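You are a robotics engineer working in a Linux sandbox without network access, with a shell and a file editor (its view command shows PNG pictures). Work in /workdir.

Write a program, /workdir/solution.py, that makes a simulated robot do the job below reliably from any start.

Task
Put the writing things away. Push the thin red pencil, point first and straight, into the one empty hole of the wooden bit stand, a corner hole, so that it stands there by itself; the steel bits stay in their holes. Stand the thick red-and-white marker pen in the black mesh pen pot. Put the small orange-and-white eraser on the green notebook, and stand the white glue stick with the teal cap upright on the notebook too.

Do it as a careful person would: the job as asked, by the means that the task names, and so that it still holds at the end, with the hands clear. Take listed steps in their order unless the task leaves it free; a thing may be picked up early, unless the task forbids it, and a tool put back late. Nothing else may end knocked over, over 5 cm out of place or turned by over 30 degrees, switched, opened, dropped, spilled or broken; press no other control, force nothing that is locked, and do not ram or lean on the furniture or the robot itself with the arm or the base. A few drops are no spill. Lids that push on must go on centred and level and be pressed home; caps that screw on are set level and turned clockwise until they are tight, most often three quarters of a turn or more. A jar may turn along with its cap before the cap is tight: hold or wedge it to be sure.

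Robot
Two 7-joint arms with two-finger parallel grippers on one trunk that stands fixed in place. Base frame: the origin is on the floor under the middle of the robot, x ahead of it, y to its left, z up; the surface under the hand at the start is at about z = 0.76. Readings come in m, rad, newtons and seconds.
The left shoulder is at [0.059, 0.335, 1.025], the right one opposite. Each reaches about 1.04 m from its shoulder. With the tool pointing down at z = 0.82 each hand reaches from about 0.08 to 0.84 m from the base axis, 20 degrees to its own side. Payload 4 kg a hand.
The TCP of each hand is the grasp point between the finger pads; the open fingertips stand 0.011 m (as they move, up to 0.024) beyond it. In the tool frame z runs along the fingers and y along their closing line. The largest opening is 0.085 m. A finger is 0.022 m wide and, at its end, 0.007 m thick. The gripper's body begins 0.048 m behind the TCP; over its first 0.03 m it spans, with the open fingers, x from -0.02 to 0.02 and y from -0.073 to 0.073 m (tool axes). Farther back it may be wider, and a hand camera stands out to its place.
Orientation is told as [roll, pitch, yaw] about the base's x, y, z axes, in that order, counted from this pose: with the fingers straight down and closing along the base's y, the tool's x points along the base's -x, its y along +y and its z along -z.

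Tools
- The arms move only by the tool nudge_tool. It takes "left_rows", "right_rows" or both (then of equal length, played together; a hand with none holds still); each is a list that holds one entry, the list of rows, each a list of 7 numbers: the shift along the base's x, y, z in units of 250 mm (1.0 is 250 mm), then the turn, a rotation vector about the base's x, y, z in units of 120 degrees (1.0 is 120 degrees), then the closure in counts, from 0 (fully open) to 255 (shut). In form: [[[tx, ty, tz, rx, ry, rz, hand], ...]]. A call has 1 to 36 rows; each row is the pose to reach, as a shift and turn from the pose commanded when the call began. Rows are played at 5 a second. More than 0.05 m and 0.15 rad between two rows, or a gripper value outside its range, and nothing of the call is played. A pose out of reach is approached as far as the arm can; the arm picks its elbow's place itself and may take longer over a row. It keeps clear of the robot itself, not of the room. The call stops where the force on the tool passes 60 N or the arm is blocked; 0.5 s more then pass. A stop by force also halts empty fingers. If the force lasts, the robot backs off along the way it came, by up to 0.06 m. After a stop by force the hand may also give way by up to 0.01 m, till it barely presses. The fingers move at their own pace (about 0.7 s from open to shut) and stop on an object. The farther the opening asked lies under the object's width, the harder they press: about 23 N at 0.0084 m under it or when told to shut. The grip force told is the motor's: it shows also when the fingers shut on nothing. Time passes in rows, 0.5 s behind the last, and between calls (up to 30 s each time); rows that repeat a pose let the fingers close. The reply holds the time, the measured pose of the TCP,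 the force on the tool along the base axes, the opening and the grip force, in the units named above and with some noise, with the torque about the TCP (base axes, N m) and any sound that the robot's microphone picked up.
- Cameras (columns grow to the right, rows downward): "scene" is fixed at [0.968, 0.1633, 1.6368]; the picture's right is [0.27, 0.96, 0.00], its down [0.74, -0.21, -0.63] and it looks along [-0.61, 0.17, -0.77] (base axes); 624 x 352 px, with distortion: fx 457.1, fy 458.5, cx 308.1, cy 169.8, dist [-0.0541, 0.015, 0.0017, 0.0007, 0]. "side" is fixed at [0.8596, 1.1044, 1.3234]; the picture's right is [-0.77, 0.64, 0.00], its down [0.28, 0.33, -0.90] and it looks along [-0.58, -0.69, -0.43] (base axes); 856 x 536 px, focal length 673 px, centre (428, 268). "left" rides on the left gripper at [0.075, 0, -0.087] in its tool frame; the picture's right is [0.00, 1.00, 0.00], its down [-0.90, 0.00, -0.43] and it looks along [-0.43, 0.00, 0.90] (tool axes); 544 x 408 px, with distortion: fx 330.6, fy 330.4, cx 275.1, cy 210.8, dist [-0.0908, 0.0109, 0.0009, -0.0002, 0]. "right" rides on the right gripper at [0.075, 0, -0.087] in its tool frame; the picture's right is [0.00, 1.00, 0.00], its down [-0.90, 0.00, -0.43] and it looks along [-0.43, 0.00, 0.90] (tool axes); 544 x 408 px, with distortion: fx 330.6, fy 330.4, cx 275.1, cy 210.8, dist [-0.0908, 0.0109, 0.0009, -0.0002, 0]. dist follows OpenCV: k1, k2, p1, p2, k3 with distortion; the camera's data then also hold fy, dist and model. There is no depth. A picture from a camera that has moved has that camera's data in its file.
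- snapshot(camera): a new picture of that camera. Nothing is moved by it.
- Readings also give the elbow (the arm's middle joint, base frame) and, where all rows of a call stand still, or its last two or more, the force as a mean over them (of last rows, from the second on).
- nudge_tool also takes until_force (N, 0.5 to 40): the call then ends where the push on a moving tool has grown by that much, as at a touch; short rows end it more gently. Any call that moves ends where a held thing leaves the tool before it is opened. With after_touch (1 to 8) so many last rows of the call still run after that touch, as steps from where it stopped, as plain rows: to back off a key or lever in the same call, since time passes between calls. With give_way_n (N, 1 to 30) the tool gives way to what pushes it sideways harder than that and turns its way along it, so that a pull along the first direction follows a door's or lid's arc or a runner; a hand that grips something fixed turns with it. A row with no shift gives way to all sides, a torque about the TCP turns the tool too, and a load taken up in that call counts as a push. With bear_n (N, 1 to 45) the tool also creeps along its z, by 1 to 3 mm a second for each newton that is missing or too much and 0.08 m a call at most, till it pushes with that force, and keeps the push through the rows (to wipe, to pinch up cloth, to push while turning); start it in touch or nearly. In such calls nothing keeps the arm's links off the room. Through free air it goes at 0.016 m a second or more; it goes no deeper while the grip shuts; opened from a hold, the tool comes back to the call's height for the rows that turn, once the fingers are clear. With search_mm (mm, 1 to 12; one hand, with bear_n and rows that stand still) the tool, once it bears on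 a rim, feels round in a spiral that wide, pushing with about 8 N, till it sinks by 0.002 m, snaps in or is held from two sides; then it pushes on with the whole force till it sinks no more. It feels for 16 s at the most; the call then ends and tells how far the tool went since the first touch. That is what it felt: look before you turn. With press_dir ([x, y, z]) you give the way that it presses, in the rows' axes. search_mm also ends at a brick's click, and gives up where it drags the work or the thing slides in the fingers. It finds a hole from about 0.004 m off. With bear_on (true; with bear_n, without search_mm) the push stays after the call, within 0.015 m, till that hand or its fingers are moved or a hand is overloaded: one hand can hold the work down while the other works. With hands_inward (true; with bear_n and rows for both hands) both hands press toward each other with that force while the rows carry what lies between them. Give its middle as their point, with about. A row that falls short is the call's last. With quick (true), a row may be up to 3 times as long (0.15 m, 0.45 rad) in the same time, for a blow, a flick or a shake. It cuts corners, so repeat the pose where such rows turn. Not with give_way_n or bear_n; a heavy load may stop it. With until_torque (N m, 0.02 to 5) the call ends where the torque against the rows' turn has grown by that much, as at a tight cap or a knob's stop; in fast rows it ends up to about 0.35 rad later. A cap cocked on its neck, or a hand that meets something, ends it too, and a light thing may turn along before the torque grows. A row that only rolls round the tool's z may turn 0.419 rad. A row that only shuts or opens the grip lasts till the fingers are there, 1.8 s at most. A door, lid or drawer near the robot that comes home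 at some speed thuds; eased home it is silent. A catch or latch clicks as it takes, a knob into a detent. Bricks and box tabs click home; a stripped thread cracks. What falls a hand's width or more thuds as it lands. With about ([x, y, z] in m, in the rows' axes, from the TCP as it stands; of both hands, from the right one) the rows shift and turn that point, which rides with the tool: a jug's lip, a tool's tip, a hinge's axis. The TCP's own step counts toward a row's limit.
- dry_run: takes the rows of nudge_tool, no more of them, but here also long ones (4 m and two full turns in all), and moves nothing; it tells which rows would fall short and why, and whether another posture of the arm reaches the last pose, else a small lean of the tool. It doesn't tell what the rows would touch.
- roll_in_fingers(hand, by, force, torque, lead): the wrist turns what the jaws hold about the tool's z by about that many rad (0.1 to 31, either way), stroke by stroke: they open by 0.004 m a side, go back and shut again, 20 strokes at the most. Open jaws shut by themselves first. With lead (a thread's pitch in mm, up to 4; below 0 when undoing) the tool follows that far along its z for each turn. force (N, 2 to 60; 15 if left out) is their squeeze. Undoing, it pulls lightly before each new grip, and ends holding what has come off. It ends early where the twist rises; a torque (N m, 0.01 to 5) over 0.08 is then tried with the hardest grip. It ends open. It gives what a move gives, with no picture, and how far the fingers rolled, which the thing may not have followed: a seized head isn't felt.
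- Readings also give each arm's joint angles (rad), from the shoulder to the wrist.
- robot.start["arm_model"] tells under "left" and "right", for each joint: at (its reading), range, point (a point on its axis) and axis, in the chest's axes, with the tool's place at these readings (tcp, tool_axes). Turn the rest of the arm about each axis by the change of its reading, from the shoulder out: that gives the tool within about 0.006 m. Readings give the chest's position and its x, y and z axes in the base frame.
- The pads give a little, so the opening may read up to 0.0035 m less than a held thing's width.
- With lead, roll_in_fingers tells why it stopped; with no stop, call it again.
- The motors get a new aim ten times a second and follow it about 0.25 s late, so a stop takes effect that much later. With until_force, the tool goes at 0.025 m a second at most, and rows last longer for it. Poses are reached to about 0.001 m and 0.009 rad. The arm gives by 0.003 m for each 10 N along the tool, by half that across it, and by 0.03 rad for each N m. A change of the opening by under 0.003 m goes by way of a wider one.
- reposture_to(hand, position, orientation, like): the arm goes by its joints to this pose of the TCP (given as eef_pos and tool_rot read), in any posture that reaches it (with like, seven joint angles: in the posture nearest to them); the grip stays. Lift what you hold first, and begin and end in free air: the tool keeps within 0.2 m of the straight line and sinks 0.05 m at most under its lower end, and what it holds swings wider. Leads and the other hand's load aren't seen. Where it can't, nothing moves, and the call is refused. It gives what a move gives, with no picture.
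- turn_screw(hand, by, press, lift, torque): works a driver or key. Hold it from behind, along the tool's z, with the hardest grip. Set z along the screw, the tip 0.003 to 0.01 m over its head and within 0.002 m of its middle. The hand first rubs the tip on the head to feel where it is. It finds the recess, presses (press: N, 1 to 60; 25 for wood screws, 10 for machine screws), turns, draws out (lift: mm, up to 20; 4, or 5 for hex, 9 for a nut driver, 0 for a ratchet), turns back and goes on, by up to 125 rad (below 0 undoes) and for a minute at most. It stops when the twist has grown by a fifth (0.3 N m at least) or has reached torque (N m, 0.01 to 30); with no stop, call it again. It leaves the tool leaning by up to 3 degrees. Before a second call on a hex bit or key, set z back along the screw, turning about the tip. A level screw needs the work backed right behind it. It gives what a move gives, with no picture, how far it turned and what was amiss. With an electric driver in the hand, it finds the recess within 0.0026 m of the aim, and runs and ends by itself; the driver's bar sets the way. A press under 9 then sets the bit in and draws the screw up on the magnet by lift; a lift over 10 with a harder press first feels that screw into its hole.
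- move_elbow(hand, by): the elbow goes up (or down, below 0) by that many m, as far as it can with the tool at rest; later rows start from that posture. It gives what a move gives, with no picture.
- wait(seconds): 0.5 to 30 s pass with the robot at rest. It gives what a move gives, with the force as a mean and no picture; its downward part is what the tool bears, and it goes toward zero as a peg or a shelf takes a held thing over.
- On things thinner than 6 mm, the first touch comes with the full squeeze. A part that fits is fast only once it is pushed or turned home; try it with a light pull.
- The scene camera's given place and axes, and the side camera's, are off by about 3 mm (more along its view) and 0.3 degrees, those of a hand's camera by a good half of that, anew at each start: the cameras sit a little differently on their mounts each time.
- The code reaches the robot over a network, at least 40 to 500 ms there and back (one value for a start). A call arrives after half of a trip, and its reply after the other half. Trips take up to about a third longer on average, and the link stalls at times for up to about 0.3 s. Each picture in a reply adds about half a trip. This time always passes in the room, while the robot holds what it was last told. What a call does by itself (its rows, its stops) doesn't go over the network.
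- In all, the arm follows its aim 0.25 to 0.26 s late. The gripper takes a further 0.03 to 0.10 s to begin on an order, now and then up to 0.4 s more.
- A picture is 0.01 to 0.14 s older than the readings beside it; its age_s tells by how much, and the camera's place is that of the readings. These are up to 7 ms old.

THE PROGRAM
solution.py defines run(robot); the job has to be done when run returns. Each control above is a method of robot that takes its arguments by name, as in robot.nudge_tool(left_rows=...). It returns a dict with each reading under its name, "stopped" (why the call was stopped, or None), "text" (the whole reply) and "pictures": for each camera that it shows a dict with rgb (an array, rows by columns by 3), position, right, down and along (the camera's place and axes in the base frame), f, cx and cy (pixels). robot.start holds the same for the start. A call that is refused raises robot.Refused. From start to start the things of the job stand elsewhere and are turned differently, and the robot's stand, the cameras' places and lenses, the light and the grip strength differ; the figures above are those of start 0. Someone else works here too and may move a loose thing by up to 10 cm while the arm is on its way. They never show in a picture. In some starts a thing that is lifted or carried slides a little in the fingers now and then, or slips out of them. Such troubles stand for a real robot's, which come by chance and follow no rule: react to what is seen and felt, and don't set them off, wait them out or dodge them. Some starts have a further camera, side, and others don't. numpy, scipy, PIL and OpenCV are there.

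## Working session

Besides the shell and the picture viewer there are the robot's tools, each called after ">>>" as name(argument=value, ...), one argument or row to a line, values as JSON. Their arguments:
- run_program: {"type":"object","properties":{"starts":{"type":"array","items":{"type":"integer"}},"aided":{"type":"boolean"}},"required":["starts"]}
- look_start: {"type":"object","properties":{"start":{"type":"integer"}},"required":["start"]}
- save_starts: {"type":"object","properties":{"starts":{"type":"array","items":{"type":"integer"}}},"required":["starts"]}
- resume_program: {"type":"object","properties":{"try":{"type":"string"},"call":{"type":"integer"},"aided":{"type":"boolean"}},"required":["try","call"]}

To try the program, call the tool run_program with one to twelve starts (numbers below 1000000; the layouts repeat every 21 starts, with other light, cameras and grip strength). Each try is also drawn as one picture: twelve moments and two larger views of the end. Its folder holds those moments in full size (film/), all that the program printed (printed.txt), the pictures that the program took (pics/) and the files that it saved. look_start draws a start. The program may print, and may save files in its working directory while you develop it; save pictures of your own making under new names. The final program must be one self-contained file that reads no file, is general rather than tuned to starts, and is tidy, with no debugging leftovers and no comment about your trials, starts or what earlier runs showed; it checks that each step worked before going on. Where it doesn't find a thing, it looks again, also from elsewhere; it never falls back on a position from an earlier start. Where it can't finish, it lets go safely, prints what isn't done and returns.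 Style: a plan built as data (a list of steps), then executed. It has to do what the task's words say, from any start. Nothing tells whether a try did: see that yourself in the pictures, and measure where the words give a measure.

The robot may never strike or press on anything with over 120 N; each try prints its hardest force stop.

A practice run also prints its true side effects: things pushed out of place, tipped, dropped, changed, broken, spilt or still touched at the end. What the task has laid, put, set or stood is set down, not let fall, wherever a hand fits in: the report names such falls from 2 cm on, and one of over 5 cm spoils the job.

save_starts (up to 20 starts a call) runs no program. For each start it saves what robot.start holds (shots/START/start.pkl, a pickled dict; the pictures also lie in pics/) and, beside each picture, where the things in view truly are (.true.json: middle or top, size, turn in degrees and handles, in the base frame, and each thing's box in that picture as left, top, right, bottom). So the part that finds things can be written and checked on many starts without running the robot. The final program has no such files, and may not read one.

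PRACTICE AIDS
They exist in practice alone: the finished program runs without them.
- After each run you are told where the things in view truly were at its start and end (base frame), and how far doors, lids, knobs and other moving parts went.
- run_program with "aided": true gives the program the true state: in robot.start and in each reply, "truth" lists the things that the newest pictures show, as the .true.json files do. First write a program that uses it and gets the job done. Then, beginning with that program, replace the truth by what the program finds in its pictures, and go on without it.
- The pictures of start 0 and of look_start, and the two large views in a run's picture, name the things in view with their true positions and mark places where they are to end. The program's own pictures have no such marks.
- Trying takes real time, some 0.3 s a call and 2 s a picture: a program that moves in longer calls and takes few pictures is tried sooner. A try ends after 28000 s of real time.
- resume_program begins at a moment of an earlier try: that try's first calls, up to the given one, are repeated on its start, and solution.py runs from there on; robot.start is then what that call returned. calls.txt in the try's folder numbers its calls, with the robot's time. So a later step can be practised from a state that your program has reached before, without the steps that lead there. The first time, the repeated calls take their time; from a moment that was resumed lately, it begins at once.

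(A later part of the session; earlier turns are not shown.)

>>> run_program(
  starts=[271,272,273,274,275,276,277,278,279,280,281,282],
)

```text
start 271: the program ran to its end; ended at 187 s after 109 calls; force stops 0; side effects: none; picture: runs/068_start271/film.png
truly, at the start (base frame, m): pencil middle [0.544, 0.021, 0.764], turned -135.0 degrees; stand hole for the size eight star bit top [0.661, 0.015, 0.77], turned -135.0 degrees; marker pen middle [0.686, 0.163, 0.769], turned -135.0 degrees; pen pot middle [0.4, -0.081, 0.809], turned -59.0 degrees; eraser middle [0.617, 0.153, 0.766], turned 51.0 degrees; notebook middle [0.881, 0.038, 0.766], turned -136.0 degrees; glue stick middle [0.37, -0.192, 0.808], turned -119.0 degrees
truly, at the end (base frame, m): pencil middle [0.655, 0.017, 0.856], turned -30.0 degrees; stand hole for the size eight star bit top [0.659, 0.016, 0.77], turned -134.0 degrees; marker pen middle [0.4, -0.082, 0.831], turned -117.0 degrees; pen pot middle [0.4, -0.081, 0.809], turned -59.0 degrees; eraser middle [0.861, 0.093, 0.779], turned 15.0 degrees; notebook middle [0.881, 0.038, 0.766], turned -136.0 degrees; glue stick middle [0.891, 0.022, 0.821], turned -168.0 degrees

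start 272: the program ran to its end; ended at 192 s after 111 calls; force stops 0; side effects: none; picture: runs/068_start272/film.png
truly, at the start (base frame, m): pencil middle [0.509, -0.014, 0.764], turned -135.0 degrees; stand hole for the size eight star bit top [0.626, -0.02, 0.77], turned -135.0 degrees; marker pen middle [0.651, 0.127, 0.769], turned -135.0 degrees; pen pot middle [0.446, -0.242, 0.809], turned 59.0 degrees; eraser middle [0.706, 0.245, 0.766], turned 24.0 degrees; notebook middle [0.849, -0.09, 0.766], turned -130.0 degrees; glue stick middle [0.513, -0.059, 0.808], turned -147.0 degrees; small cross bit middle [0.558, -0.088, 0.783], turned -45.0 degrees; narrow flat bit middle [0.576, -0.107, 0.783], turned -45.0 degrees; size twenty star bit middle [0.575, -0.071, 0.783], turned -45.0 degrees; four millimetre hex bit middle [0.593, -0.09, 0.783], turned -45.0 degrees; screw test block middle [0.587, -0.304, 0.77], turned -129.0 degrees; size fifteen star bit middle [0.592, -0.054, 0.783], turned -45.0 degrees; three millimetre hex bit middle [0.61, -0.073, 0.783], turned -45.0 degrees; bit stand middle [0.601, -0.064, 0.769], turned -135.0 degrees; size ten star bit middle [0.609, -0.037, 0.783], turned -45.0 degrees
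truly, at the end (base frame, m): pencil middle [0.627, -0.025, 0.856], turned 110.0 degrees; stand hole for the size eight star bit top [0.626, -0.021, 0.77], turned -135.0 degrees; marker pen middle [0.446, -0.233, 0.831], turned -103.0 degrees; pen pot middle [0.446, -0.242, 0.809], turned 59.0 degrees; eraser middle [0.829, -0.041, 0.779], turned -24.0 degrees; notebook middle [0.849, -0.09, 0.766], turned -130.0 degrees; glue stick middle [0.828, -0.117, 0.821], turned -114.0 degrees; right lamp switch middle [0.571, -1.017, 1.124], turned to 9.0 degrees (shut -9.0, open 9.0); ring light switch middle [0.61, -0.978, 1.124], turned to 9.0 degrees (shut -9.0, open 9.0)
truly, parts that move: right lamp switch turns from -9 (shut) to 9 (open) degrees: 9 at the start, 9 to 9 on the way, 9 at the end; ring light switch turns from -9 (shut) to 9 (open) degrees: 9 at the start, 9 to 9 on the way, 9 at the end

start 273: the program ran to its end; ended at 283 s after 199 calls; force stops 0; side effects: none; picture: runs/068_start273/film.png
truly, at the start (base frame, m): pencil middle [0.32, 0.35, 0.764], turned -90.0 degrees; stand hole for the size eight star bit top [0.407, 0.428, 0.77], turned -90.0 degrees; marker pen middle [0.32, 0.55, 0.769], turned -90.0 degrees; pen pot middle [0.39, 0.243, 0.809], turned 107.0 degrees; eraser middle [0.33, 0.765, 0.766], turned -62.0 degrees; notebook middle [0.55, 0.592, 0.766], turned 88.0 degrees; glue stick middle [0.436, 0.132, 0.808], turned 0.0 degrees; two millimetre hex bit middle [0.433, 0.428, 0.783], turned 0.0 degrees; right slotted screw middle [0.584, 0.164, 0.777], turned -84.0 degrees; two and a half millimetre hex bit middle [0.433, 0.404, 0.783], turned 0.0 degrees; size ten star bit middle [0.407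, 0.404, 0.783], turned 0.0 degrees; left slotted screw middle [0.581, 0.188, 0.777], turned -84.0 degrees; three millimetre hex bit middle [0.433, 0.38, 0.783], turned 0.0 degrees; right cross screw middle [0.579, 0.212, 0.777], turned -84.0 degrees; screw test block middle [0.58, 0.2, 0.77], turned -84.0 degrees; size fifteen star bit middle [0.407, 0.38, 0.783], turned 0.0 degrees
truly, at the end (base frame, m): pencil middle [0.413, 0.431, 0.856], turned -146.0 degrees; stand hole for the size eight star bit top [0.409, 0.429, 0.77], turned -91.0 degrees; marker pen middle [0.392, 0.242, 0.831], turned 137.0 degrees; pen pot middle [0.39, 0.243, 0.809], turned 107.0 degrees; eraser middle [0.496, 0.568, 0.779], turned -49.0 degrees; notebook middle [0.55, 0.592, 0.766], turned 88.0 degrees; glue stick middle [0.551, 0.626, 0.821], turned 2.0 degrees
  the pencil slipped out of the fingers
  the pencil slipped out of the fingers
  the marker slipped out of the fingers
  the marker slipped out of the fingers
  the marker slipped out of the fingers
  the marker slipped out of the fingers over the pot

start 274: the program ran to its end; ended at 159 s after 104 calls; force stops 0; side effects: none; picture: runs/068_start274/film.png
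truly, at the start (base frame, m): pencil middle [0.37, 0.45, 0.764], turned -90.0 degrees; stand hole for the size eight star bit top [0.457, 0.528, 0.77], turned -90.0 degrees; marker pen middle [0.37, 0.65, 0.769], turned -90.0 degrees; pen pot middle [0.453, 0.314, 0.809], turned -82.0 degrees; eraser middle [0.473, 0.959, 0.766], turned 131.0 degrees; notebook middle [0.625, 0.685, 0.766], turned -54.0 degrees; glue stick middle [0.337, 0.176, 0.808], turned 101.0 degrees; size ten star bit middle [0.457, 0.504, 0.783], turned 0.0 degrees; size fifteen star bit middle [0.457, 0.48, 0.783], turned 0.0 degrees; size twenty star bit middle [0.457, 0.456, 0.783], turned 0.0 degrees; two millimetre hex bit middle [0.483, 0.528, 0.783], turned 0.0 degrees; two and a half millimetre hex bit middle [0.483, 0.504, 0.783], turned 0.0 degrees; three millimetre hex bit middle [0.483, 0.48, 0.783], turned 0.0 degrees; small cross bit middle [0.457, 0.432, 0.783], turned 0.0 degrees; four millimetre hex bit middle [0.483, 0.456, 0.783], turned 0.0 degrees; bit stand middle [0.47, 0.48, 0.769], turned -90.0 degrees
truly, at the end (base frame, m): pencil middle [0.453, 0.53, 0.856], turned -15.0 degrees; stand hole for the size eight star bit top [0.456, 0.528, 0.77], turned -89.0 degrees; marker pen middle [0.451, 0.311, 0.831], turned 70.0 degrees; pen pot middle [0.453, 0.314, 0.809], turned -82.0 degrees; eraser middle [0.587, 0.652, 0.779], turned 80.0 degrees; notebook middle [0.625, 0.685, 0.766], turned -54.0 degrees; glue stick middle [0.646, 0.697, 0.821], turned 61.0 degrees

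start 275: the program ran to its end; ended at 195 s after 118 calls; force stops 0; side effects: none; picture: runs/068_start275/film.png
truly, at the start (base frame, m): pencil middle [0.544, 0.092, 0.764], turned -135.0 degrees; stand hole for the size eight star bit top [0.661, 0.086, 0.77], turned -135.0 degrees; marker pen middle [0.686, 0.233, 0.769], turned -135.0 degrees; pen pot middle [0.321, -0.083, 0.809], turned 14.0 degrees; eraser middle [0.808, 0.434, 0.766], turned 93.0 degrees; notebook middle [0.859, 0.159, 0.766], turned 45.0 degrees; glue stick middle [0.431, -0.052, 0.808], turned -30.0 degrees; small cross bit middle [0.593, 0.018, 0.783], turned -45.0 degrees; narrow flat bit middle [0.612, -0.001, 0.783], turned -45.0 degrees; size twenty star bit middle [0.61, 0.035, 0.783], turned -45.0 degrees; four millimetre hex bit middle [0.629, 0.016, 0.783], turned -45.0 degrees
truly, at the end (base frame, m): pencil middle [0.662, 0.081, 0.856], turned 103.0 degrees; stand hole for the size eight star bit top [0.662, 0.085, 0.77], turned -135.0 degrees; marker pen middle [0.319, -0.086, 0.831], turned -117.0 degrees; pen pot middle [0.321, -0.083, 0.809], turned 14.0 degrees; eraser middle [0.823, 0.201, 0.779], turned 60.0 degrees; notebook middle [0.859, 0.159, 0.766], turned 45.0 degrees; glue stick middle [0.882, 0.144, 0.821], turned 58.0 degrees; right lamp switch middle [0.606, -0.911, 1.124], turned to 9.0 degrees (shut -9.0, open 9.0); ring light switch middle [0.646, -0.872, 1.124], turned to 9.0 degrees (shut -9.0, open 9.0)
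truly, parts that move: right lamp switch turns from -9 (shut) to 9 (open) degrees: 9 at the start, 9 to 9 on the way, 9 at the end; ring light switch turns from -9 (shut) to 9 (open) degrees: 9 at the start, 9 to 9 on the way, 9 at the end
  the glue slipped out of the fingers

start 276: the program ran to its end; ended at 171 s after 103 calls; force stops 0; side effects: none; picture: runs/068_start276/film.png
truly, at the start (base frame, m): pencil middle [0.58, -0.014, 0.764], turned -135.0 degrees; stand hole for the size eight star bit top [0.697, -0.02, 0.77], turned -135.0 degrees; marker pen middle [0.721, 0.127, 0.769], turned -135.0 degrees; pen pot middle [0.354, -0.182, 0.809], turned 43.0 degrees; eraser middle [0.873, 0.152, 0.766], turned -66.0 degrees; notebook middle [0.964, -0.115, 0.766], turned -150.0 degrees; glue stick middle [0.535, -0.183, 0.808], turned -143.0 degrees; small cross bit middle [0.629, -0.088, 0.783], turned -45.0 degrees; narrow flat bit middle [0.647, -0.107, 0.783], turned -45.0 degrees; size twenty star bit middle [0.646, -0.071, 0.783], turned -45.0 degrees; four millimetre hex bit middle [0.664, -0.09, 0.783], turned -45.0 degrees; screw test block middle [0.658, -0.304, 0.77], turned -129.0 degrees; size fifteen star bit middle [0.663, -0.054, 0.783], turned -45.0 degrees; three millimetre hex bit middle [0.681, -0.073, 0.783], turned -45.0 degrees; bit stand middle [0.672, -0.064, 0.769], turned -135.0 degrees; size ten star bit middle [0.68, -0.037, 0.783], turned -45.0 degrees
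truly, at the end (base frame, m): pencil middle [0.697, -0.025, 0.856], turned 101.0 degrees; stand hole for the size eight star bit top [0.697, -0.021, 0.77], turned -135.0 degrees; marker pen middle [0.355, -0.18, 0.831], turned -131.0 degrees; pen pot middle [0.354, -0.182, 0.809], turned 43.0 degrees; eraser middle [0.911, -0.093, 0.779], turned -44.0 degrees; notebook middle [0.964, -0.115, 0.766], turned -150.0 degrees; glue stick middle [0.962, -0.172, 0.821], turned 144.0 degrees

start 277: the program ran to its end; ended at 170 s after 102 calls; force stops 0; side effects: none; picture: runs/068_start277/film.png
truly, at the start (base frame, m): pencil middle [0.509, 0.057, 0.764], turned -135.0 degrees; stand hole for the size eight star bit top [0.626, 0.05, 0.77], turned -135.0 degrees; marker pen middle [0.651, 0.198, 0.769], turned -135.0 degrees; pen pot middle [0.414, -0.187, 0.809], turned 49.0 degrees; eraser middle [0.843, 0.456, 0.766], turned -116.0 degrees; notebook middle [0.919, -0.022, 0.766], turned -51.0 degrees; glue stick middle [0.365, -0.133, 0.808], turned -35.0 degrees; small cross bit middle [0.558, -0.018, 0.783], turned -45.0 degrees; narrow flat bit middle [0.576, -0.036, 0.783], turned -45.0 degrees; screw test block middle [0.587, -0.233, 0.77], turned -129.0 degrees; four millimetre hex bit middle [0.593, -0.019, 0.783], turned -45.0 degrees; size twenty star bit middle [0.575, -0.001, 0.783], turned -45.0 degrees; size fifteen star bit middle [0.592, 0.016, 0.783], turned -45.0 degrees; three millimetre hex bit middle [0.61, -0.002, 0.783], turned -45.0 degrees; magnetic bit handle middle [0.678, -0.162, 0.771], turned -44.0 degrees; bit stand middle [0.601, 0.007, 0.769], turned -135.0 degrees
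truly, at the end (base frame, m): pencil middle [0.624, 0.047, 0.856], turned 77.0 degrees; stand hole for the size eight star bit top [0.625, 0.051, 0.77], turned -135.0 degrees; marker pen middle [0.415, -0.186, 0.831], turned -103.0 degrees; pen pot middle [0.414, -0.187, 0.809], turned 49.0 degrees; eraser middle [0.863, -0.034, 0.779], turned 158.0 degrees; notebook middle [0.919, -0.022, 0.766], turned -51.0 degrees; glue stick middle [0.917, 0.015, 0.821], turned -17.0 degrees; right lamp switch middle [0.571, -0.947, 1.124], turned to 9.0 degrees (shut -9.0, open 9.0); ring light switch middle [0.61, -0.907, 1.124], turned to 9.0 degrees (shut -9.0, open 9.0); left lamp switch middle [0.65, -0.868, 1.124], turned to 9.0 degrees (shut -9.0, open 9.0)
truly, parts that move: right lamp switch turns from -9 (shut) to 9 (open) degrees: 9 at the start, 9 to 9 on the way, 9 at the end; ring light switch turns from -9 (shut) to 9 (open) degrees: 9 at the start, 9 to 9 on the way, 9 at the end; left lamp switch turns from -9 (shut) to 9 (open) degrees: 9 at the start, 9 to 9 on the way, 9 at the end

start 278: the program ran to its end; ended at 154 s after 100 calls; force stops 0; side effects: none; picture: runs/068_start278/film.png
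truly, at the start (base frame, m): pencil middle [0.37, 0.4, 0.764], turned -90.0 degrees; stand hole for the size eight star bit top [0.457, 0.478, 0.77], turned -90.0 degrees; marker pen middle [0.37, 0.6, 0.769], turned -90.0 degrees; pen pot middle [0.458, 0.158, 0.809], turned 9.0 degrees; eraser middle [0.438, 0.936, 0.766], turned -68.0 degrees; notebook middle [0.543, 0.717, 0.766], turned -9.0 degrees; glue stick middle [0.3, 0.142, 0.808], turned 18.0 degrees; size ten star bit middle [0.457, 0.454, 0.783], turned 0.0 degrees; two millimetre hex bit middle [0.483, 0.478, 0.783], turned 0.0 degrees; two and a half millimetre hex bit middle [0.483, 0.454, 0.783], turned 0.0 degrees; size fifteen star bit middle [0.457, 0.43, 0.783], turned 0.0 degrees; three millimetre hex bit middle [0.483, 0.43, 0.783], turned 0.0 degrees; size twenty star bit middle [0.457, 0.406, 0.783], turned 0.0 degrees; four millimetre hex bit middle [0.483, 0.406, 0.783], turned 0.0 degrees; bit stand middle [0.47, 0.43, 0.769], turned -90.0 degrees; small cross bit middle [0.457, 0.382, 0.783], turned 0.0 degrees
truly, at the end (base frame, m): pencil middle [0.461, 0.48, 0.856], turned -158.0 degrees; stand hole for the size eight star bit top [0.458, 0.478, 0.77], turned -90.0 degrees; marker pen middle [0.463, 0.157, 0.831], turned -64.0 degrees; pen pot middle [0.458, 0.158, 0.809], turned 10.0 degrees; eraser middle [0.524, 0.772, 0.779], turned -116.0 degrees; notebook middle [0.543, 0.717, 0.766], turned -9.0 degrees; glue stick middle [0.508, 0.695, 0.821], turned 18.0 degrees
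truly, parts that move: calliper slide slides from 0 (shut) to 100 (open) mm: -0 at the start, -0 to -0 on the way, -0 at the end

start 279: the program ran to its end; ended at 193 s after 128 calls; force stops 0; side effects: none; picture: runs/068_start279/film.png
truly, at the start (base frame, m): pencil middle [0.37, 0.4, 0.764], turned -90.0 degrees; stand hole for the size eight star bit top [0.457, 0.478, 0.77], turned -90.0 degrees; marker pen middle [0.37, 0.6, 0.769], turned -90.0 degrees; pen pot middle [0.483, 0.148, 0.809], turned 71.0 degrees; eraser middle [0.519, 0.877, 0.766], turned 43.0 degrees; notebook middle [0.654, 0.596, 0.766], turned -86.0 degrees; glue stick middle [0.438, 0.255, 0.808], turned 176.0 degrees; size twenty star bit middle [0.457, 0.406, 0.783], turned 0.0 degrees; small cross bit middle [0.457, 0.382, 0.783], turned 0.0 degrees; size fifteen star bit middle [0.457, 0.43, 0.783], turned 0.0 degrees; size ten star bit middle [0.457, 0.454, 0.783], turned 0.0 degrees; four millimetre hex bit middle [0.483, 0.406, 0.783], turned 0.0 degrees; three millimetre hex bit middle [0.483, 0.43, 0.783], turned 0.0 degrees; narrow flat bit middle [0.483, 0.382, 0.783], turned 0.0 degrees; two and a half millimetre hex bit middle [0.483, 0.454, 0.783], turned 0.0 degrees; bit stand middle [0.47, 0.43, 0.769], turned -90.0 degrees
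truly, at the end (base frame, m): pencil middle [0.461, 0.481, 0.856], turned -149.0 degrees; stand hole for the size eight star bit top [0.458, 0.478, 0.77], turned -90.0 degrees; marker pen middle [0.483, 0.153, 0.831], turned -100.0 degrees; pen pot middle [0.483, 0.148, 0.809], turned 71.0 degrees; eraser middle [0.604, 0.589, 0.779], turned 18.0 degrees; notebook middle [0.654, 0.596, 0.766], turned -86.0 degrees; glue stick middle [0.679, 0.594, 0.821], turned -115.0 degrees
  the marker slipped out of the fingers

start 280: the program ran to its end; ended at 275 s after 181 calls; force stops 0; side effects: none; picture: runs/068_start280/film.png
truly, at the start (base frame, m): pencil middle [0.544, 0.092, 0.764], turned -135.0 degrees; stand hole for the size eight star bit top [0.661, 0.086, 0.77], turned -135.0 degrees; marker pen middle [0.686, 0.233, 0.769], turned -135.0 degrees; pen pot middle [0.38, -0.02, 0.809], turned -106.0 degrees; eraser middle [0.928, 0.424, 0.766], turned 153.0 degrees; notebook middle [0.9, 0.192, 0.766], turned -37.0 degrees; glue stick middle [0.417, -0.112, 0.808], turned -82.0 degrees; small cross bit middle [0.593, 0.018, 0.783], turned -45.0 degrees; narrow flat bit middle [0.612, -0.001, 0.783], turned -45.0 degrees; right slotted screw middle [0.6, -0.226, 0.777], turned -129.0 degrees; left slotted screw middle [0.615, -0.207, 0.777], turned -129.0 degrees; right cross screw middle [0.63, -0.189, 0.777], turned -129.0 degrees; left cross screw middle [0.645, -0.17, 0.777], turned -129.0 degrees; size twenty star bit middle [0.61, 0.035, 0.783], turned -45.0 degrees; four millimetre hex bit middle [0.629, 0.016, 0.783], turned -45.0 degrees; screw test block middle [0.622, -0.198, 0.77], turned -129.0 degrees
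truly, at the end (base frame, m): pencil middle [0.657, 0.086, 0.856], turned -16.0 degrees; stand hole for the size eight star bit top [0.661, 0.086, 0.77], turned -135.0 degrees; marker pen middle [0.381, -0.019, 0.831], turned -115.0 degrees; pen pot middle [0.38, -0.02, 0.809], turned -106.0 degrees; eraser middle [0.934, 0.229, 0.779], turned -158.0 degrees; notebook middle [0.9, 0.192, 0.766], turned -37.0 degrees; glue stick middle [0.846, 0.165, 0.821], turned 51.0 degrees; right lamp switch middle [0.606, -0.911, 1.124], turned to 9.0 degrees (shut -9.0, open 9.0); ring light switch middle [0.646, -0.872, 1.124], turned to 9.0 degrees (shut -9.0, open 9.0)
truly, parts that move: right lamp switch turns from -9 (shut) to 9 (open) degrees: 9 at the start, 9 to 9 on the way, 9 at the end; ring light switch turns from -9 (shut) to 9 (open) degrees: 9 at the start, 9 to 9 on the way, 9 at the end
  the eraser slipped out of the fingers
  the glue slipped out of the fingers
  the glue slipped out of the fingers

start 281: the program ran to its end; ended at 255 s after 174 calls; force stops 0; side effects: none; picture: runs/068_start281/film.png
truly, at the start (base frame, m): pencil middle [0.544, 0.021, 0.764], turned -135.0 degrees; stand hole for the size eight star bit top [0.661, 0.015, 0.77], turned -135.0 degrees; marker pen middle [0.686, 0.163, 0.769], turned -135.0 degrees; pen pot middle [0.434, -0.247, 0.809], turned 50.0 degrees; eraser middle [0.834, 0.32, 0.766], turned -123.0 degrees; notebook middle [0.909, 0.123, 0.766], turned -32.0 degrees; glue stick middle [0.528, -0.113, 0.808], turned 35.0 degrees; small cross bit middle [0.593, -0.053, 0.783], turned -45.0 degrees; narrow flat bit middle [0.612, -0.071, 0.783], turned -45.0 degrees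; screw test block middle [0.622, -0.269, 0.77], turned -129.0 degrees; size twenty star bit middle [0.61, -0.036, 0.783], turned -45.0 degrees; four millimetre hex bit middle [0.629, -0.054, 0.783], turned -45.0 degrees; size fifteen star bit middle [0.627, -0.019, 0.783], turned -45.0 degrees; three millimetre hex bit middle [0.646, -0.037, 0.783], turned -45.0 degrees; bit stand middle [0.636, -0.028, 0.769], turned -135.0 degrees; magnetic bit handle middle [0.713, -0.197, 0.771], turned -44.0 degrees
truly, at the end (base frame, m): pencil middle [0.663, 0.011, 0.856], turned 128.0 degrees; stand hole for the size eight star bit top [0.661, 0.015, 0.77], turned -135.0 degrees; marker pen middle [0.433, -0.248, 0.831], turned -46.0 degrees; pen pot middle [0.434, -0.247, 0.809], turned 50.0 degrees; eraser middle [0.881, 0.078, 0.779], turned 179.0 degrees; notebook middle [0.909, 0.123, 0.766], turned -32.0 degrees; glue stick middle [0.922, 0.144, 0.821], turned 102.0 degrees; right lamp switch middle [0.606, -0.982, 1.124], turned to 9.0 degrees (shut -9.0, open 9.0)
truly, parts that move: right lamp switch turns from -9 (shut) to 9 (open) degrees: 9 at the start, 9 to 9 on the way, 9 at the end
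  the marker slipped out of the fingers
  the eraser slipped out of the fingers
  the eraser slipped out of the fingers

start 282: the program ran to its end; ended at 186 s after 103 calls; force stops 0; side effects: none; picture: runs/068_start282/film.png
truly, at the start (base frame, m): pencil middle [0.544, 0.092, 0.764], turned -135.0 degrees; stand hole for the size eight star bit top [0.661, 0.086, 0.77], turned -135.0 degrees; marker pen middle [0.686, 0.233, 0.769], turned -135.0 degrees; pen pot middle [0.312, -0.093, 0.809], turned 25.0 degrees; eraser middle [0.792, 0.348, 0.766], turned -107.0 degrees; notebook middle [0.897, 0.198, 0.766], turned -125.0 degrees; glue stick middle [0.487, -0.126, 0.808], turned -2.0 degrees; screw test block middle [0.622, -0.198, 0.77], turned -129.0 degrees; small cross bit middle [0.593, 0.018, 0.783], turned -45.0 degrees; narrow flat bit middle [0.612, -0.001, 0.783], turned -45.0 degrees; size twenty star bit middle [0.61, 0.035, 0.783], turned -45.0 degrees; four millimetre hex bit middle [0.629, 0.016, 0.783], turned -45.0 degrees; size fifteen star bit middle [0.627, 0.052, 0.783], turned -45.0 degrees; three millimetre hex bit middle [0.646, 0.033, 0.783], turned -45.0 degrees; magnetic bit handle middle [0.713, -0.126, 0.771], turned -44.0 degrees
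truly, at the end (base frame, m): pencil middle [0.663, 0.082, 0.856], turned 125.0 degrees; stand hole for the size eight star bit top [0.662, 0.085, 0.77], turned -135.0 degrees; marker pen middle [0.308, -0.093, 0.831], turned -130.0 degrees; pen pot middle [0.312, -0.093, 0.809], turned 25.0 degrees; eraser middle [0.853, 0.226, 0.779], turned -142.0 degrees; notebook middle [0.897, 0.198, 0.766], turned -125.0 degrees; glue stick middle [0.912, 0.182, 0.821], turned 85.0 degrees; right lamp switch middle [0.606, -0.911, 1.124], turned to 9.0 degrees (shut -9.0, open 9.0); ring light switch middle [0.646, -0.872, 1.124], turned to 9.0 degrees (shut -9.0, open 9.0)
truly, parts that move: right lamp switch turns from -9 (shut) to 9 (open) degrees: 9 at the start, 9 to 9 on the way, 9 at the end; ring light switch turns from -9 (shut) to 9 (open) degrees: 9 at the start, 9 to 9 on the way, 9 at the end
```

```bash
cd /workdir && for d in runs/068_start*; do echo "== $d"; cat $d/printed.txt | head -20; done
```

```text
== runs/068_start271
== runs/068_start272
== runs/068_start273
  the pencil slipped out of the fingers
  the pencil slipped out of the fingers
  the marker slipped out of the fingers
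  the marker slipped out of the fingers
  the marker slipped out of the fingers
  the marker slipped out of the fingers over the pot
== runs/068_start274
== runs/068_start275
  the glue slipped out of the fingers
== runs/068_start276
== runs/068_start277
== runs/068_start278
== runs/068_start279
  the marker slipped out of the fingers
== runs/068_start280
  the eraser slipped out of the fingers
  the glue slipped out of the fingers
  the glue slipped out of the fingers
== runs/068_start281
  the marker slipped out of the fingers
  the eraser slipped out of the fingers
  the eraser slipped out of the fingers
== runs/068_start282
```

```bash
cd /workdir && cat src/00_head.py src/10_things.py src/40_arm.py
```

```text
"""Put the writing things away: pencil into the bit stand, marker into the pen pot,
eraser and glue stick onto the notebook.

Things are found by fitting small colour models to the pictures. Every move is chosen
with a model of the arm and of what stands on the table. The job itself is the list PLAN.
"""
import itertools
from collections import deque
from contextlib import suppress
from dataclasses import dataclass, replace
from functools import partial

import cv2
import numpy as np
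from scipy.spatial import ConvexHull
from scipy.spatial.transform import Rotation
from scipy.stats import theilslopes

TABLE = 0.76
UP = np.array([0.0, 0.0, 1.0])
HANDS = ("left", "right")


class Setback(Exception):
    """A try at a step went wrong in a way that another try may mend."""


class Slipped(Setback):
    """The held thing has left the fingers."""


class Stalled(Setback):
    """An arm didn't get where it was to go."""


class OutOfReach(Stalled):
    """No hand can bring its camera to a place."""


class Awkward(Setback):
    """A thing lies so that no grip serves to put it away."""


class Missing(Setback):
    """A search all over the table hasn't found a thing."""


def unit(v):
    return v / np.maximum(np.linalg.norm(v, axis=-1, keepdims=True), 1e-9)


def level(yaw):
    """Level unit vector(s) with this heading."""
    yaw = np.asarray(yaw, float)
    return np.stack([np.cos(yaw), np.sin(yaw), np.zeros_like(yaw)], -1)


def wrap(angle):
    return (angle + np.pi) % (2 * np.pi) - np.pi


def ramp(x, zero, one):
    return np.clip((x - zero) / (one - zero), 0.0, 1.0)


def apart(a, b):
    """Distance between two points as seen from above."""
    return float(np.hypot(a[0] - b[0], a[1] - b[1]))


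def grid(*axes):
    return np.array(list(itertools.product(*axes)), float)


# ---------------------------------------------------------------- the things

@dataclass(frozen=True)
class Kind:
    """Size and looks of a thing. Its own x runs along its length; z points up or,
    on a round thing, toward the camera. A patch is (colour, wanted, weight, points)."""
    size: tuple
    round: bool = False
    key: str = ""           # the colour by which it is first noticed ...
    key_x: float = 0.0      # ... and where along its length that colour lies
    patches: tuple = ()
    sway: float = 0.0       # how far its top may lean out when it stands
    stances: tuple = ((0, 0.0),)        # its x level (0), up (1) or down (-1), and how much that is expected
    bars: tuple = (0.76, 0.65, 0.65)    # scores that settle a close look: anywhere, where sighted, where seen well


def barrel(start, end, radius, count):
    """Points on the near side of a round thing."""
    return np.array([[x, radius * np.sin(a), radius * np.cos(a)]
                     for x in np.linspace(start, end, count) for a in (-0.75, 0.0, 0.75)])


def hoops(places, radius):
    """Points all round a round thing."""
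    return np.array([[x, radius * np.sin(a), radius * np.cos(a)] for x in places for a in np.arange(6) * np.pi / 3])


def flanks(start, end, offset, count):
    return grid(np.linspace(start, end, count), (-offset, offset), (0.0,))


def outline(start, end, half_width, heights, count=5):
    """Points round a rectangle."""
    sides = grid(np.linspace(start, end, count), (-half_width, half_width), heights)
    return np.vstack([sides, grid((start, end), (-half_width / 3, half_width / 3), heights)])


def eraser_kind(width, height):
    side, top = width / 2, (height / 2,)
    tip = np.vstack([grid((0.016, 0.022, 0.028), (-side, side), top), grid((0.031,), (-side / 2, 0.0, side / 2), top)])
    return Kind((0.062, width, height), False, "orange", -0.012, (
        ("bright orange", True, 3.0, outline(-0.028, 0.0065, side - 0.002, top, 5)),
        ("white", True, 2.0, outline(0.013, 0.028, side - 0.003, top, 3)),
        ("orange", False, 1.5, outline(-0.043, 0.024, 0.022, (0.0,), 5)),
        ("edge", True, 1.5, tip)), bars=(0.82, 0.78, 0.7))


HOLES = grid((-0.048, -0.024, 0.0, 0.024, 0.048), (-0.013, 0.013), (0.0095,))
CORNER_HOLES = HOLES[np.abs(HOLES[:, 0]) > 0.04]
HOLE_DEPTH = 0.009
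BIT_HEIGHT = 0.016          # above the stand
PAINT_END = 0.0714          # from the pencil's middle toward its point
PAINT_LENGTH = 0.136
POT_FLOOR = 0.005

KINDS = {
    "pencil": Kind((0.172, 0.0076, 0.0076), True, "red", 0.0, (
        ("red", True, 3.0, barrel(-0.055, 0.066, 0.003, 9)),
        ("red", True, 1.0, np.vstack([barrel(-0.061, -0.058, 0.003, 2), barrel(0.0695, 0.0725, 0.003, 2)])),
        ("red", False, 1.0, np.vstack([barrel(-0.068, -0.065, 0.003, 2), barrel(0.0765, 0.0795, 0.002, 2)])),
        ("red", False, 1.5, flanks(-0.055, 0.066, 0.008, 7)),
        ("white", True, 0.4, barrel(-0.074, -0.066, 0.002, 3)),
        ("pink", True, 0.3, barrel(-0.083, -0.080, 0.002, 2)),
        ("tan", True, 0.4, barrel(0.077, 0.083, 0.001, 3))), 0.008),
    "marker": Kind((0.135, 0.018, 0.018), True, "red", 0.043, (
        ("red", True, 3.0, np.vstack([barrel(0.021, 0.064, 0.0085, 4), hoops((0.05, 0.06), 0.007)])),
        ("white", True, 2.0, barrel(-0.056, 0.014, 0.008, 6)),
        ("red", True, 0.5, barrel(-0.065, -0.063, 0.005, 2)),
        ("red", False, 1.0, np.vstack([flanks(0.022, 0.064, 0.015, 4), flanks(0.076, 0.082, 0.003, 2)])),
        ("white", False, 0.3, flanks(-0.05, 0.01, 0.014, 4))), 0.045, ((0, 0.0), (1, -0.1), (-1, -0.1))),
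    "glue": Kind((0.097, 0.025, 0.025), True, "teal", 0.036, (
        ("teal", True, 3.0, np.vstack([barrel(0.016, 0.045, 0.0115, 4), flanks(0.018, 0.045, 0.010, 3),
                                       grid((0.047,), (0.0,), (-0.009, 0.0))])),
        ("teal", False, 1.5, np.vstack([flanks(0.018, 0.045, 0.018, 4), grid((0.055,), (-0.006, 0.006), (-0.016,))])),
        ("white", True, 0.8, np.vstack([barrel(-0.024, 0.008, 0.011, 4), barrel(-0.045, -0.040, 0.011, 2)])),
        ("white", False, 0.2, flanks(-0.044, 0.0, 0.018, 4))), 0.0, ((0, 0.0), (1, 0.1))),
    "eraser": eraser_kind(0.022, 0.012),
    "notebook": Kind((0.21, 0.15, 0.013), False, "green", 0.0, (
        ("green", True, 2.0, outline(-0.100, 0.100, 0.068, (0.0065,), 7)),
        ("green", True, 1.0, grid(np.linspace(-0.08, 0.08, 5), (-0.045, 0.0, 0.045), (0.0065,))),
        ("green", False, 1.0, outline(-0.117, 0.117, 0.087, (0.0,), 7)))),
    "stand": Kind((0.128, 0.056, 0.019), False, "wood", 0.0, (
        ("wood", True, 2.0, outline(-0.061, 0.061, 0.0255, (0.0095,), 9)),
        ("wood", True, 1.0, grid((-0.058, -0.036, -0.012, 0.012, 0.036, 0.058), (-0.013, 0.0, 0.013), (0.0095,))),
        ("wood", False, 2.0, outline(-0.080, 0.080, 0.044, (0.0,), 7)),
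        ("wood", False, 0.3, HOLES))),
    "pot": Kind((0.098, 0.08, 0.08), True, bars=(0.45, 0.33, 0.25)),
}
ERASER_ON_EDGE = replace(eraser_kind(0.012, 0.022), bars=(0.9, 0.87, 0.8))
PENCIL_IN_HOLE = replace(KINDS["pencil"], patches=(
    ("red", True, 3.0, barrel(-0.058, 0.045, 0.0016, 9)),
    ("red", True, 0.7, barrel(-0.059, -0.054, 0.0016, 2)),
    ("red", False, 1.0, barrel(-0.069, -0.065, 0.002, 2)),
    ("red", False, 1.5, flanks(-0.055, 0.066, 0.007, 7)),
    ("pink", True, 0.5, barrel(-0.083, -0.079, 0.0016, 2))))
MARKER_IN_POT = replace(KINDS["marker"], patches=(     # its barrel is in shadow or behind the mesh
    ("red", True, 3.0, barrel(0.023, 0.063, 0.0085, 6)),
    ("white", True, 0.6, barrel(-0.056, 0.014, 0.008, 6)),
    ("red", True, 0.3, barrel(-0.066, -0.063, 0.005, 2)),
    ("red", False, 1.5, barrel(-0.05, 0.012, 0.004, 6)),
    ("red", False, 1.0, np.vstack([flanks(0.022, 0.064, 0.015, 4), flanks(0.078, 0.084, 0.003, 2)]))))


@dataclass
class Thing:
    """Where a thing is: its middle and the direction of its length."""
    name: str
    centre: np.ndarray
    axis: np.ndarray
    score: float = 1.0
    on_edge: bool = False

    @property
    def kind(self):
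        return ERASER_ON_EDGE if self.on_edge else KINDS[self.name]

    @property
    def yaw(self):
        return float(np.arctan2(self.axis[1], self.axis[0]))

    @property
    def upright(self):
        return abs(self.axis[2]) > 0.7

    @property
    def slope(self):
        """The sine of its lean, if it is upright."""
        return float(np.hypot(*self.axis[:2]))

    @property
    def height(self):
        return self.kind.size[0 if self.upright else 2]

    @property
    def top(self):
        return self.centre[2] + self.height / 2

    @property
    def foot(self):
        return self.centre[2] - self.height / 2

    @property
    def frame(self):
        """Axes of a thing that lies flat, as columns."""
        return np.column_stack([self.axis, np.cross(UP, self.axis), UP])

    def point(self, local):
        return self.centre + np.asarray(local) @ self.frame.T

    def agrees(self, other):
        return apart(self.centre, other.centre) < 0.012 and self.axis @ other.axis > 0.95

    def inset(self, points):
        """How far points lie inside the outline of a thing that lies flat."""
        local = (np.asarray(points) - self.centre) @ self.frame
        return (np.array(self.kind.size[:2]) / 2 - np.abs(local[..., :2])).min(-1)


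def in_hole(thing):
    return thing.name == "pencil" and thing.upright


def outline_of(thing):
    """Points spread over a thing, to tell how much of it a picture shows."""
    length, width, _ = thing.kind.size
    spine = thing.centre + np.linspace(-0.5, 0.5, 7)[:, None] * length * thing.axis
    sides = np.array([[1, 0, 0], [0, 1, 0]]) if thing.upright else thing.frame.T[1:2]
    return np.vstack([spine + way * width / 2 * side for side in sides for way in (-1, 1)])


# ---------------------------------------------------------------- moving

ROW_TIME = 0.2
ROW_UNITS = np.repeat([0.25, np.radians(120)], 3)
TOOL_AT_REST = np.diag([-1.0, 1.0, -1.0])   # the tool's axes at roll, pitch and yaw 0
SHUT = 0.0
TOUCH = 3.0                                 # newtons


def spread_along(corners, shares):
    """Poses at these shares of the time that a route takes."""
    times = np.append(0, np.cumsum(duration(np.diff(corners, axis=0)) + 1e-6))
    return np.column_stack([np.interp(shares * times[-1], times, values) for values in corners.T])


class Arm:
    """One arm with its hand and camera."""

    def __init__(self, robot, hand):
        self.robot, self.hand, self.reading = robot, hand, robot.start
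        chest = np.array(robot.start["chest position"])
        base = np.array(robot.start["arm_model"][hand]["point"][0])
        self.shoulder = chest + [base[0], base[1], 0.0] @ np.array(robot.start["chest axes"])
        self.opening = MAX_OPENING
        self.load = None

    def read(self, name):
        return np.array(self.reading[f"{self.hand}_{name}"], float)

    @property
    def position(self):
        return self.read("eef_pos")

    @property
    def axes(self):
        return Rotation.from_euler("xyz", self.read("tool_rot")).as_matrix() @ TOOL_AT_REST

    @property
    def pose(self):
        axes = self.axes
        return pose_of(self.position, np.arctan2(axes[0, 1], -axes[1, 1]), np.arctan2(axes[2, 0], -axes[2, 2]))

    @property
    def roll(self):
        return JOINT_SIGNS[self.hand][6] * self.read("joint angles")[6]

    def in_room(self, local):
        return self.position + np.asarray(local) @ self.axes.T

    def in_tool(self, point):
        return (point - self.position) @ self.axes

    def is_at(self, pose, distance, angle):
        miss = nearest_turn(pose, self.pose) - self.pose
        return np.linalg.norm(miss[:3]) < distance and np.linalg.norm(miss[3:]) < angle

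    def balls(self):
        if self.load is None:
            return hand_balls(self.opening)
        return np.vstack([hand_balls(self.load.width), self.load.balls()])

    def view(self, picture=None):
        """What the hand's camera sees past the fingers and their load."""
        picture = picture or self.robot.snapshot(camera=self.hand)["pictures"][self.hand]
        covered = finger_corners(float(self.read("width"))) + ([self.load.corners()] if self.load else [])
        return View(picture, [self.in_room(corners) for corners in covered])

    def changes(self, poses):
        """The shifts and turns that lead through these poses; the turns may grow past half a circle."""
        turns = Rotation.from_matrix(axes_of(poses) @ self.axes.T).as_rotvec()
        for before, turn in zip(turns, turns[1:]):
            if np.linalg.norm(turn - before) > np.pi:
                turn -= 2 * np.pi * unit(turn)
        return np.hstack([poses[:, :3] - self.position, turns])

    def rows(self, changes):
        closure = min(round((MAX_OPENING - self.opening) * 3000), 255)
        return {f"{self.hand}_rows": [[[*row, closure] for row in (changes / ROW_UNITS).tolist()]]}

    def call(self, control, **arguments):
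        """Makes a move, checks that the load is still there and tells whether the move was stopped."""
        try:
            self.reading = control(**arguments)
        except self.robot.Refused as refusal:
            raise Stalled(f"a move was refused: {refusal}") from None
        if self.load and self.read("width") < 0.55 * self.load.width:
            name, self.load = self.load.name, None
            raise Slipped(f"the {name} slipped out of the fingers")
        return bool(self.reading["stopped"])

    def nudge(self, changes, **options):
        return self.call(self.robot.nudge_tool, **self.rows(changes), **options)

    def corners(self, poses):
        corners = np.array([self.pose, *poses])
        corners[:, 3] = np.unwrap(corners[:, 3])
        return corners

    def follow(self, *poses):
        """Goes through these poses in straight lines, starting and ending gently."""
        corners = self.corners(poses)
        count = int(np.ceil(duration(np.diff(corners, axis=0)).sum() / ROW_TIME - 1.4))
        pace = np.array([0.5] + [1.0] * max(count, 0) + [0.65, 0.3, 0.08])
        way = spread_along(corners, np.cumsum(pace) / pace.sum())
        turned = np.linalg.norm(np.diff(way[:, 3:], axis=0), axis=1).sum()
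        for part in np.array_split(way, max(len(way) // 36, int(turned / 2.8)) + 1):
            if self.nudge(self.changes(part)):
                raise Stalled(f"the {self.hand} arm was stopped on its way")
        if not self.is_at(corners[-1], 0.008, 0.05):
            raise Stalled(f"the {self.hand} arm fell short of its goal")

    def lower(self, pose, step):
        """Goes down to a pose in small steps, first lining up with it, and tells whether it met something."""
        drop = self.position[2] - pose[2]
        count = int(np.clip(np.ceil(drop / step), 1, 35))
        way = np.array([moved(pose, up=drop * share) for share in np.linspace(1, 0, count + 1)])
        touched = self.nudge(self.changes(way), until_force=TOUCH)
        if not touched and not self.is_at(pose, 0.008, 0.05):
            raise Stalled(f"the {self.hand} arm fell short on its way down")
        return touched

    def edge(self, shift, turn=(0.0, 0.0, 0.0), about=None):
        """Makes a small shift, and a small turn (a rotation vector) about a point."""
        options = {} if about is None else {"about": (about - self.position).tolist()}
        self.nudge(np.outer([0.3, 0.6, 0.85, 1.0, 1.0], [*shift, *turn]), **options)

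    def shift(self, *shifts):
        """Goes slowly through these small shifts from where it is."""
        corners = np.vstack([np.zeros(3), *shifts])
        way = np.vstack([*(np.linspace(a, b, 4)[1:] for a, b in zip(corners, corners[1:])), corners[-1]])
        self.nudge(np.hstack([way, np.zeros_like(way)]))

    def set_fingers(self, opening):
        self.opening = opening
        self.nudge(np.zeros((1, 6)))

    def reaches(self, *poses):
        """Asks the robot whether the arm can go through these poses from where it is."""
        way = spread_along(self.corners(poses), np.linspace(0, 1, 37)[1:])
        try:
            return "fall short" not in self.robot.dry_run(**self.rows(self.changes(way)))["text"]
        except self.robot.Refused:
            return False

    def travel(self, goal, posts, hazard, then=()):
        """Goes round the posts to a pose from which the poses `then` can be reached.
        Tells whether there was such a way."""
        start, balls, roll = self.pose, self.balls(), self.roll
        route, cost = best_route(start, wound(self.shoulder, goal, start, roll),
                                 lambda routes: route_cost(self.shoulder, roll, routes, balls, posts, hazard))
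        way = spread_along(route, np.linspace(0, 1, 61)[1:])
        if cost > RULED_OUT or not self.reaches(*way, *then):
            return False
        self.follow(*way)
        return True

    def twisted(self, angle=1.0):
        """Whether the elbow has strayed this far from the posture for which the routes are planned."""
        return abs(self.read("joint angles")[2]) > angle

    def raise_elbow(self):
        """Goes by the joints into the planned posture, ending at the present pose in free air."""
        with suppress(self.robot.Refused):
            self.reading = self.robot.reposture_to(
                hand=self.hand, position=self.position.tolist(), orientation=self.read("tool_rot").tolist(),
                like=(JOINT_SIGNS[self.hand] * posture(self.shoulder, self.pose)[0]).tolist())

    def unwind(self):
        """Rises to where the upper arm can stand upright, and raises the elbow there."""
        ahead = unit((self.position - self.shoulder) * [1, 1, 0])
        easy = pose_of(self.shoulder + 0.36 * ahead + 0.13 * UP, self.pose[3], 0.0)
        with suppress(Stalled):
            self.follow(moved(self.pose, up=0.6 * max(easy[2] - self.position[2], 0.0)), easy)
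        if self.position[2] > easy[2] - 0.08:
            self.raise_elbow()
```

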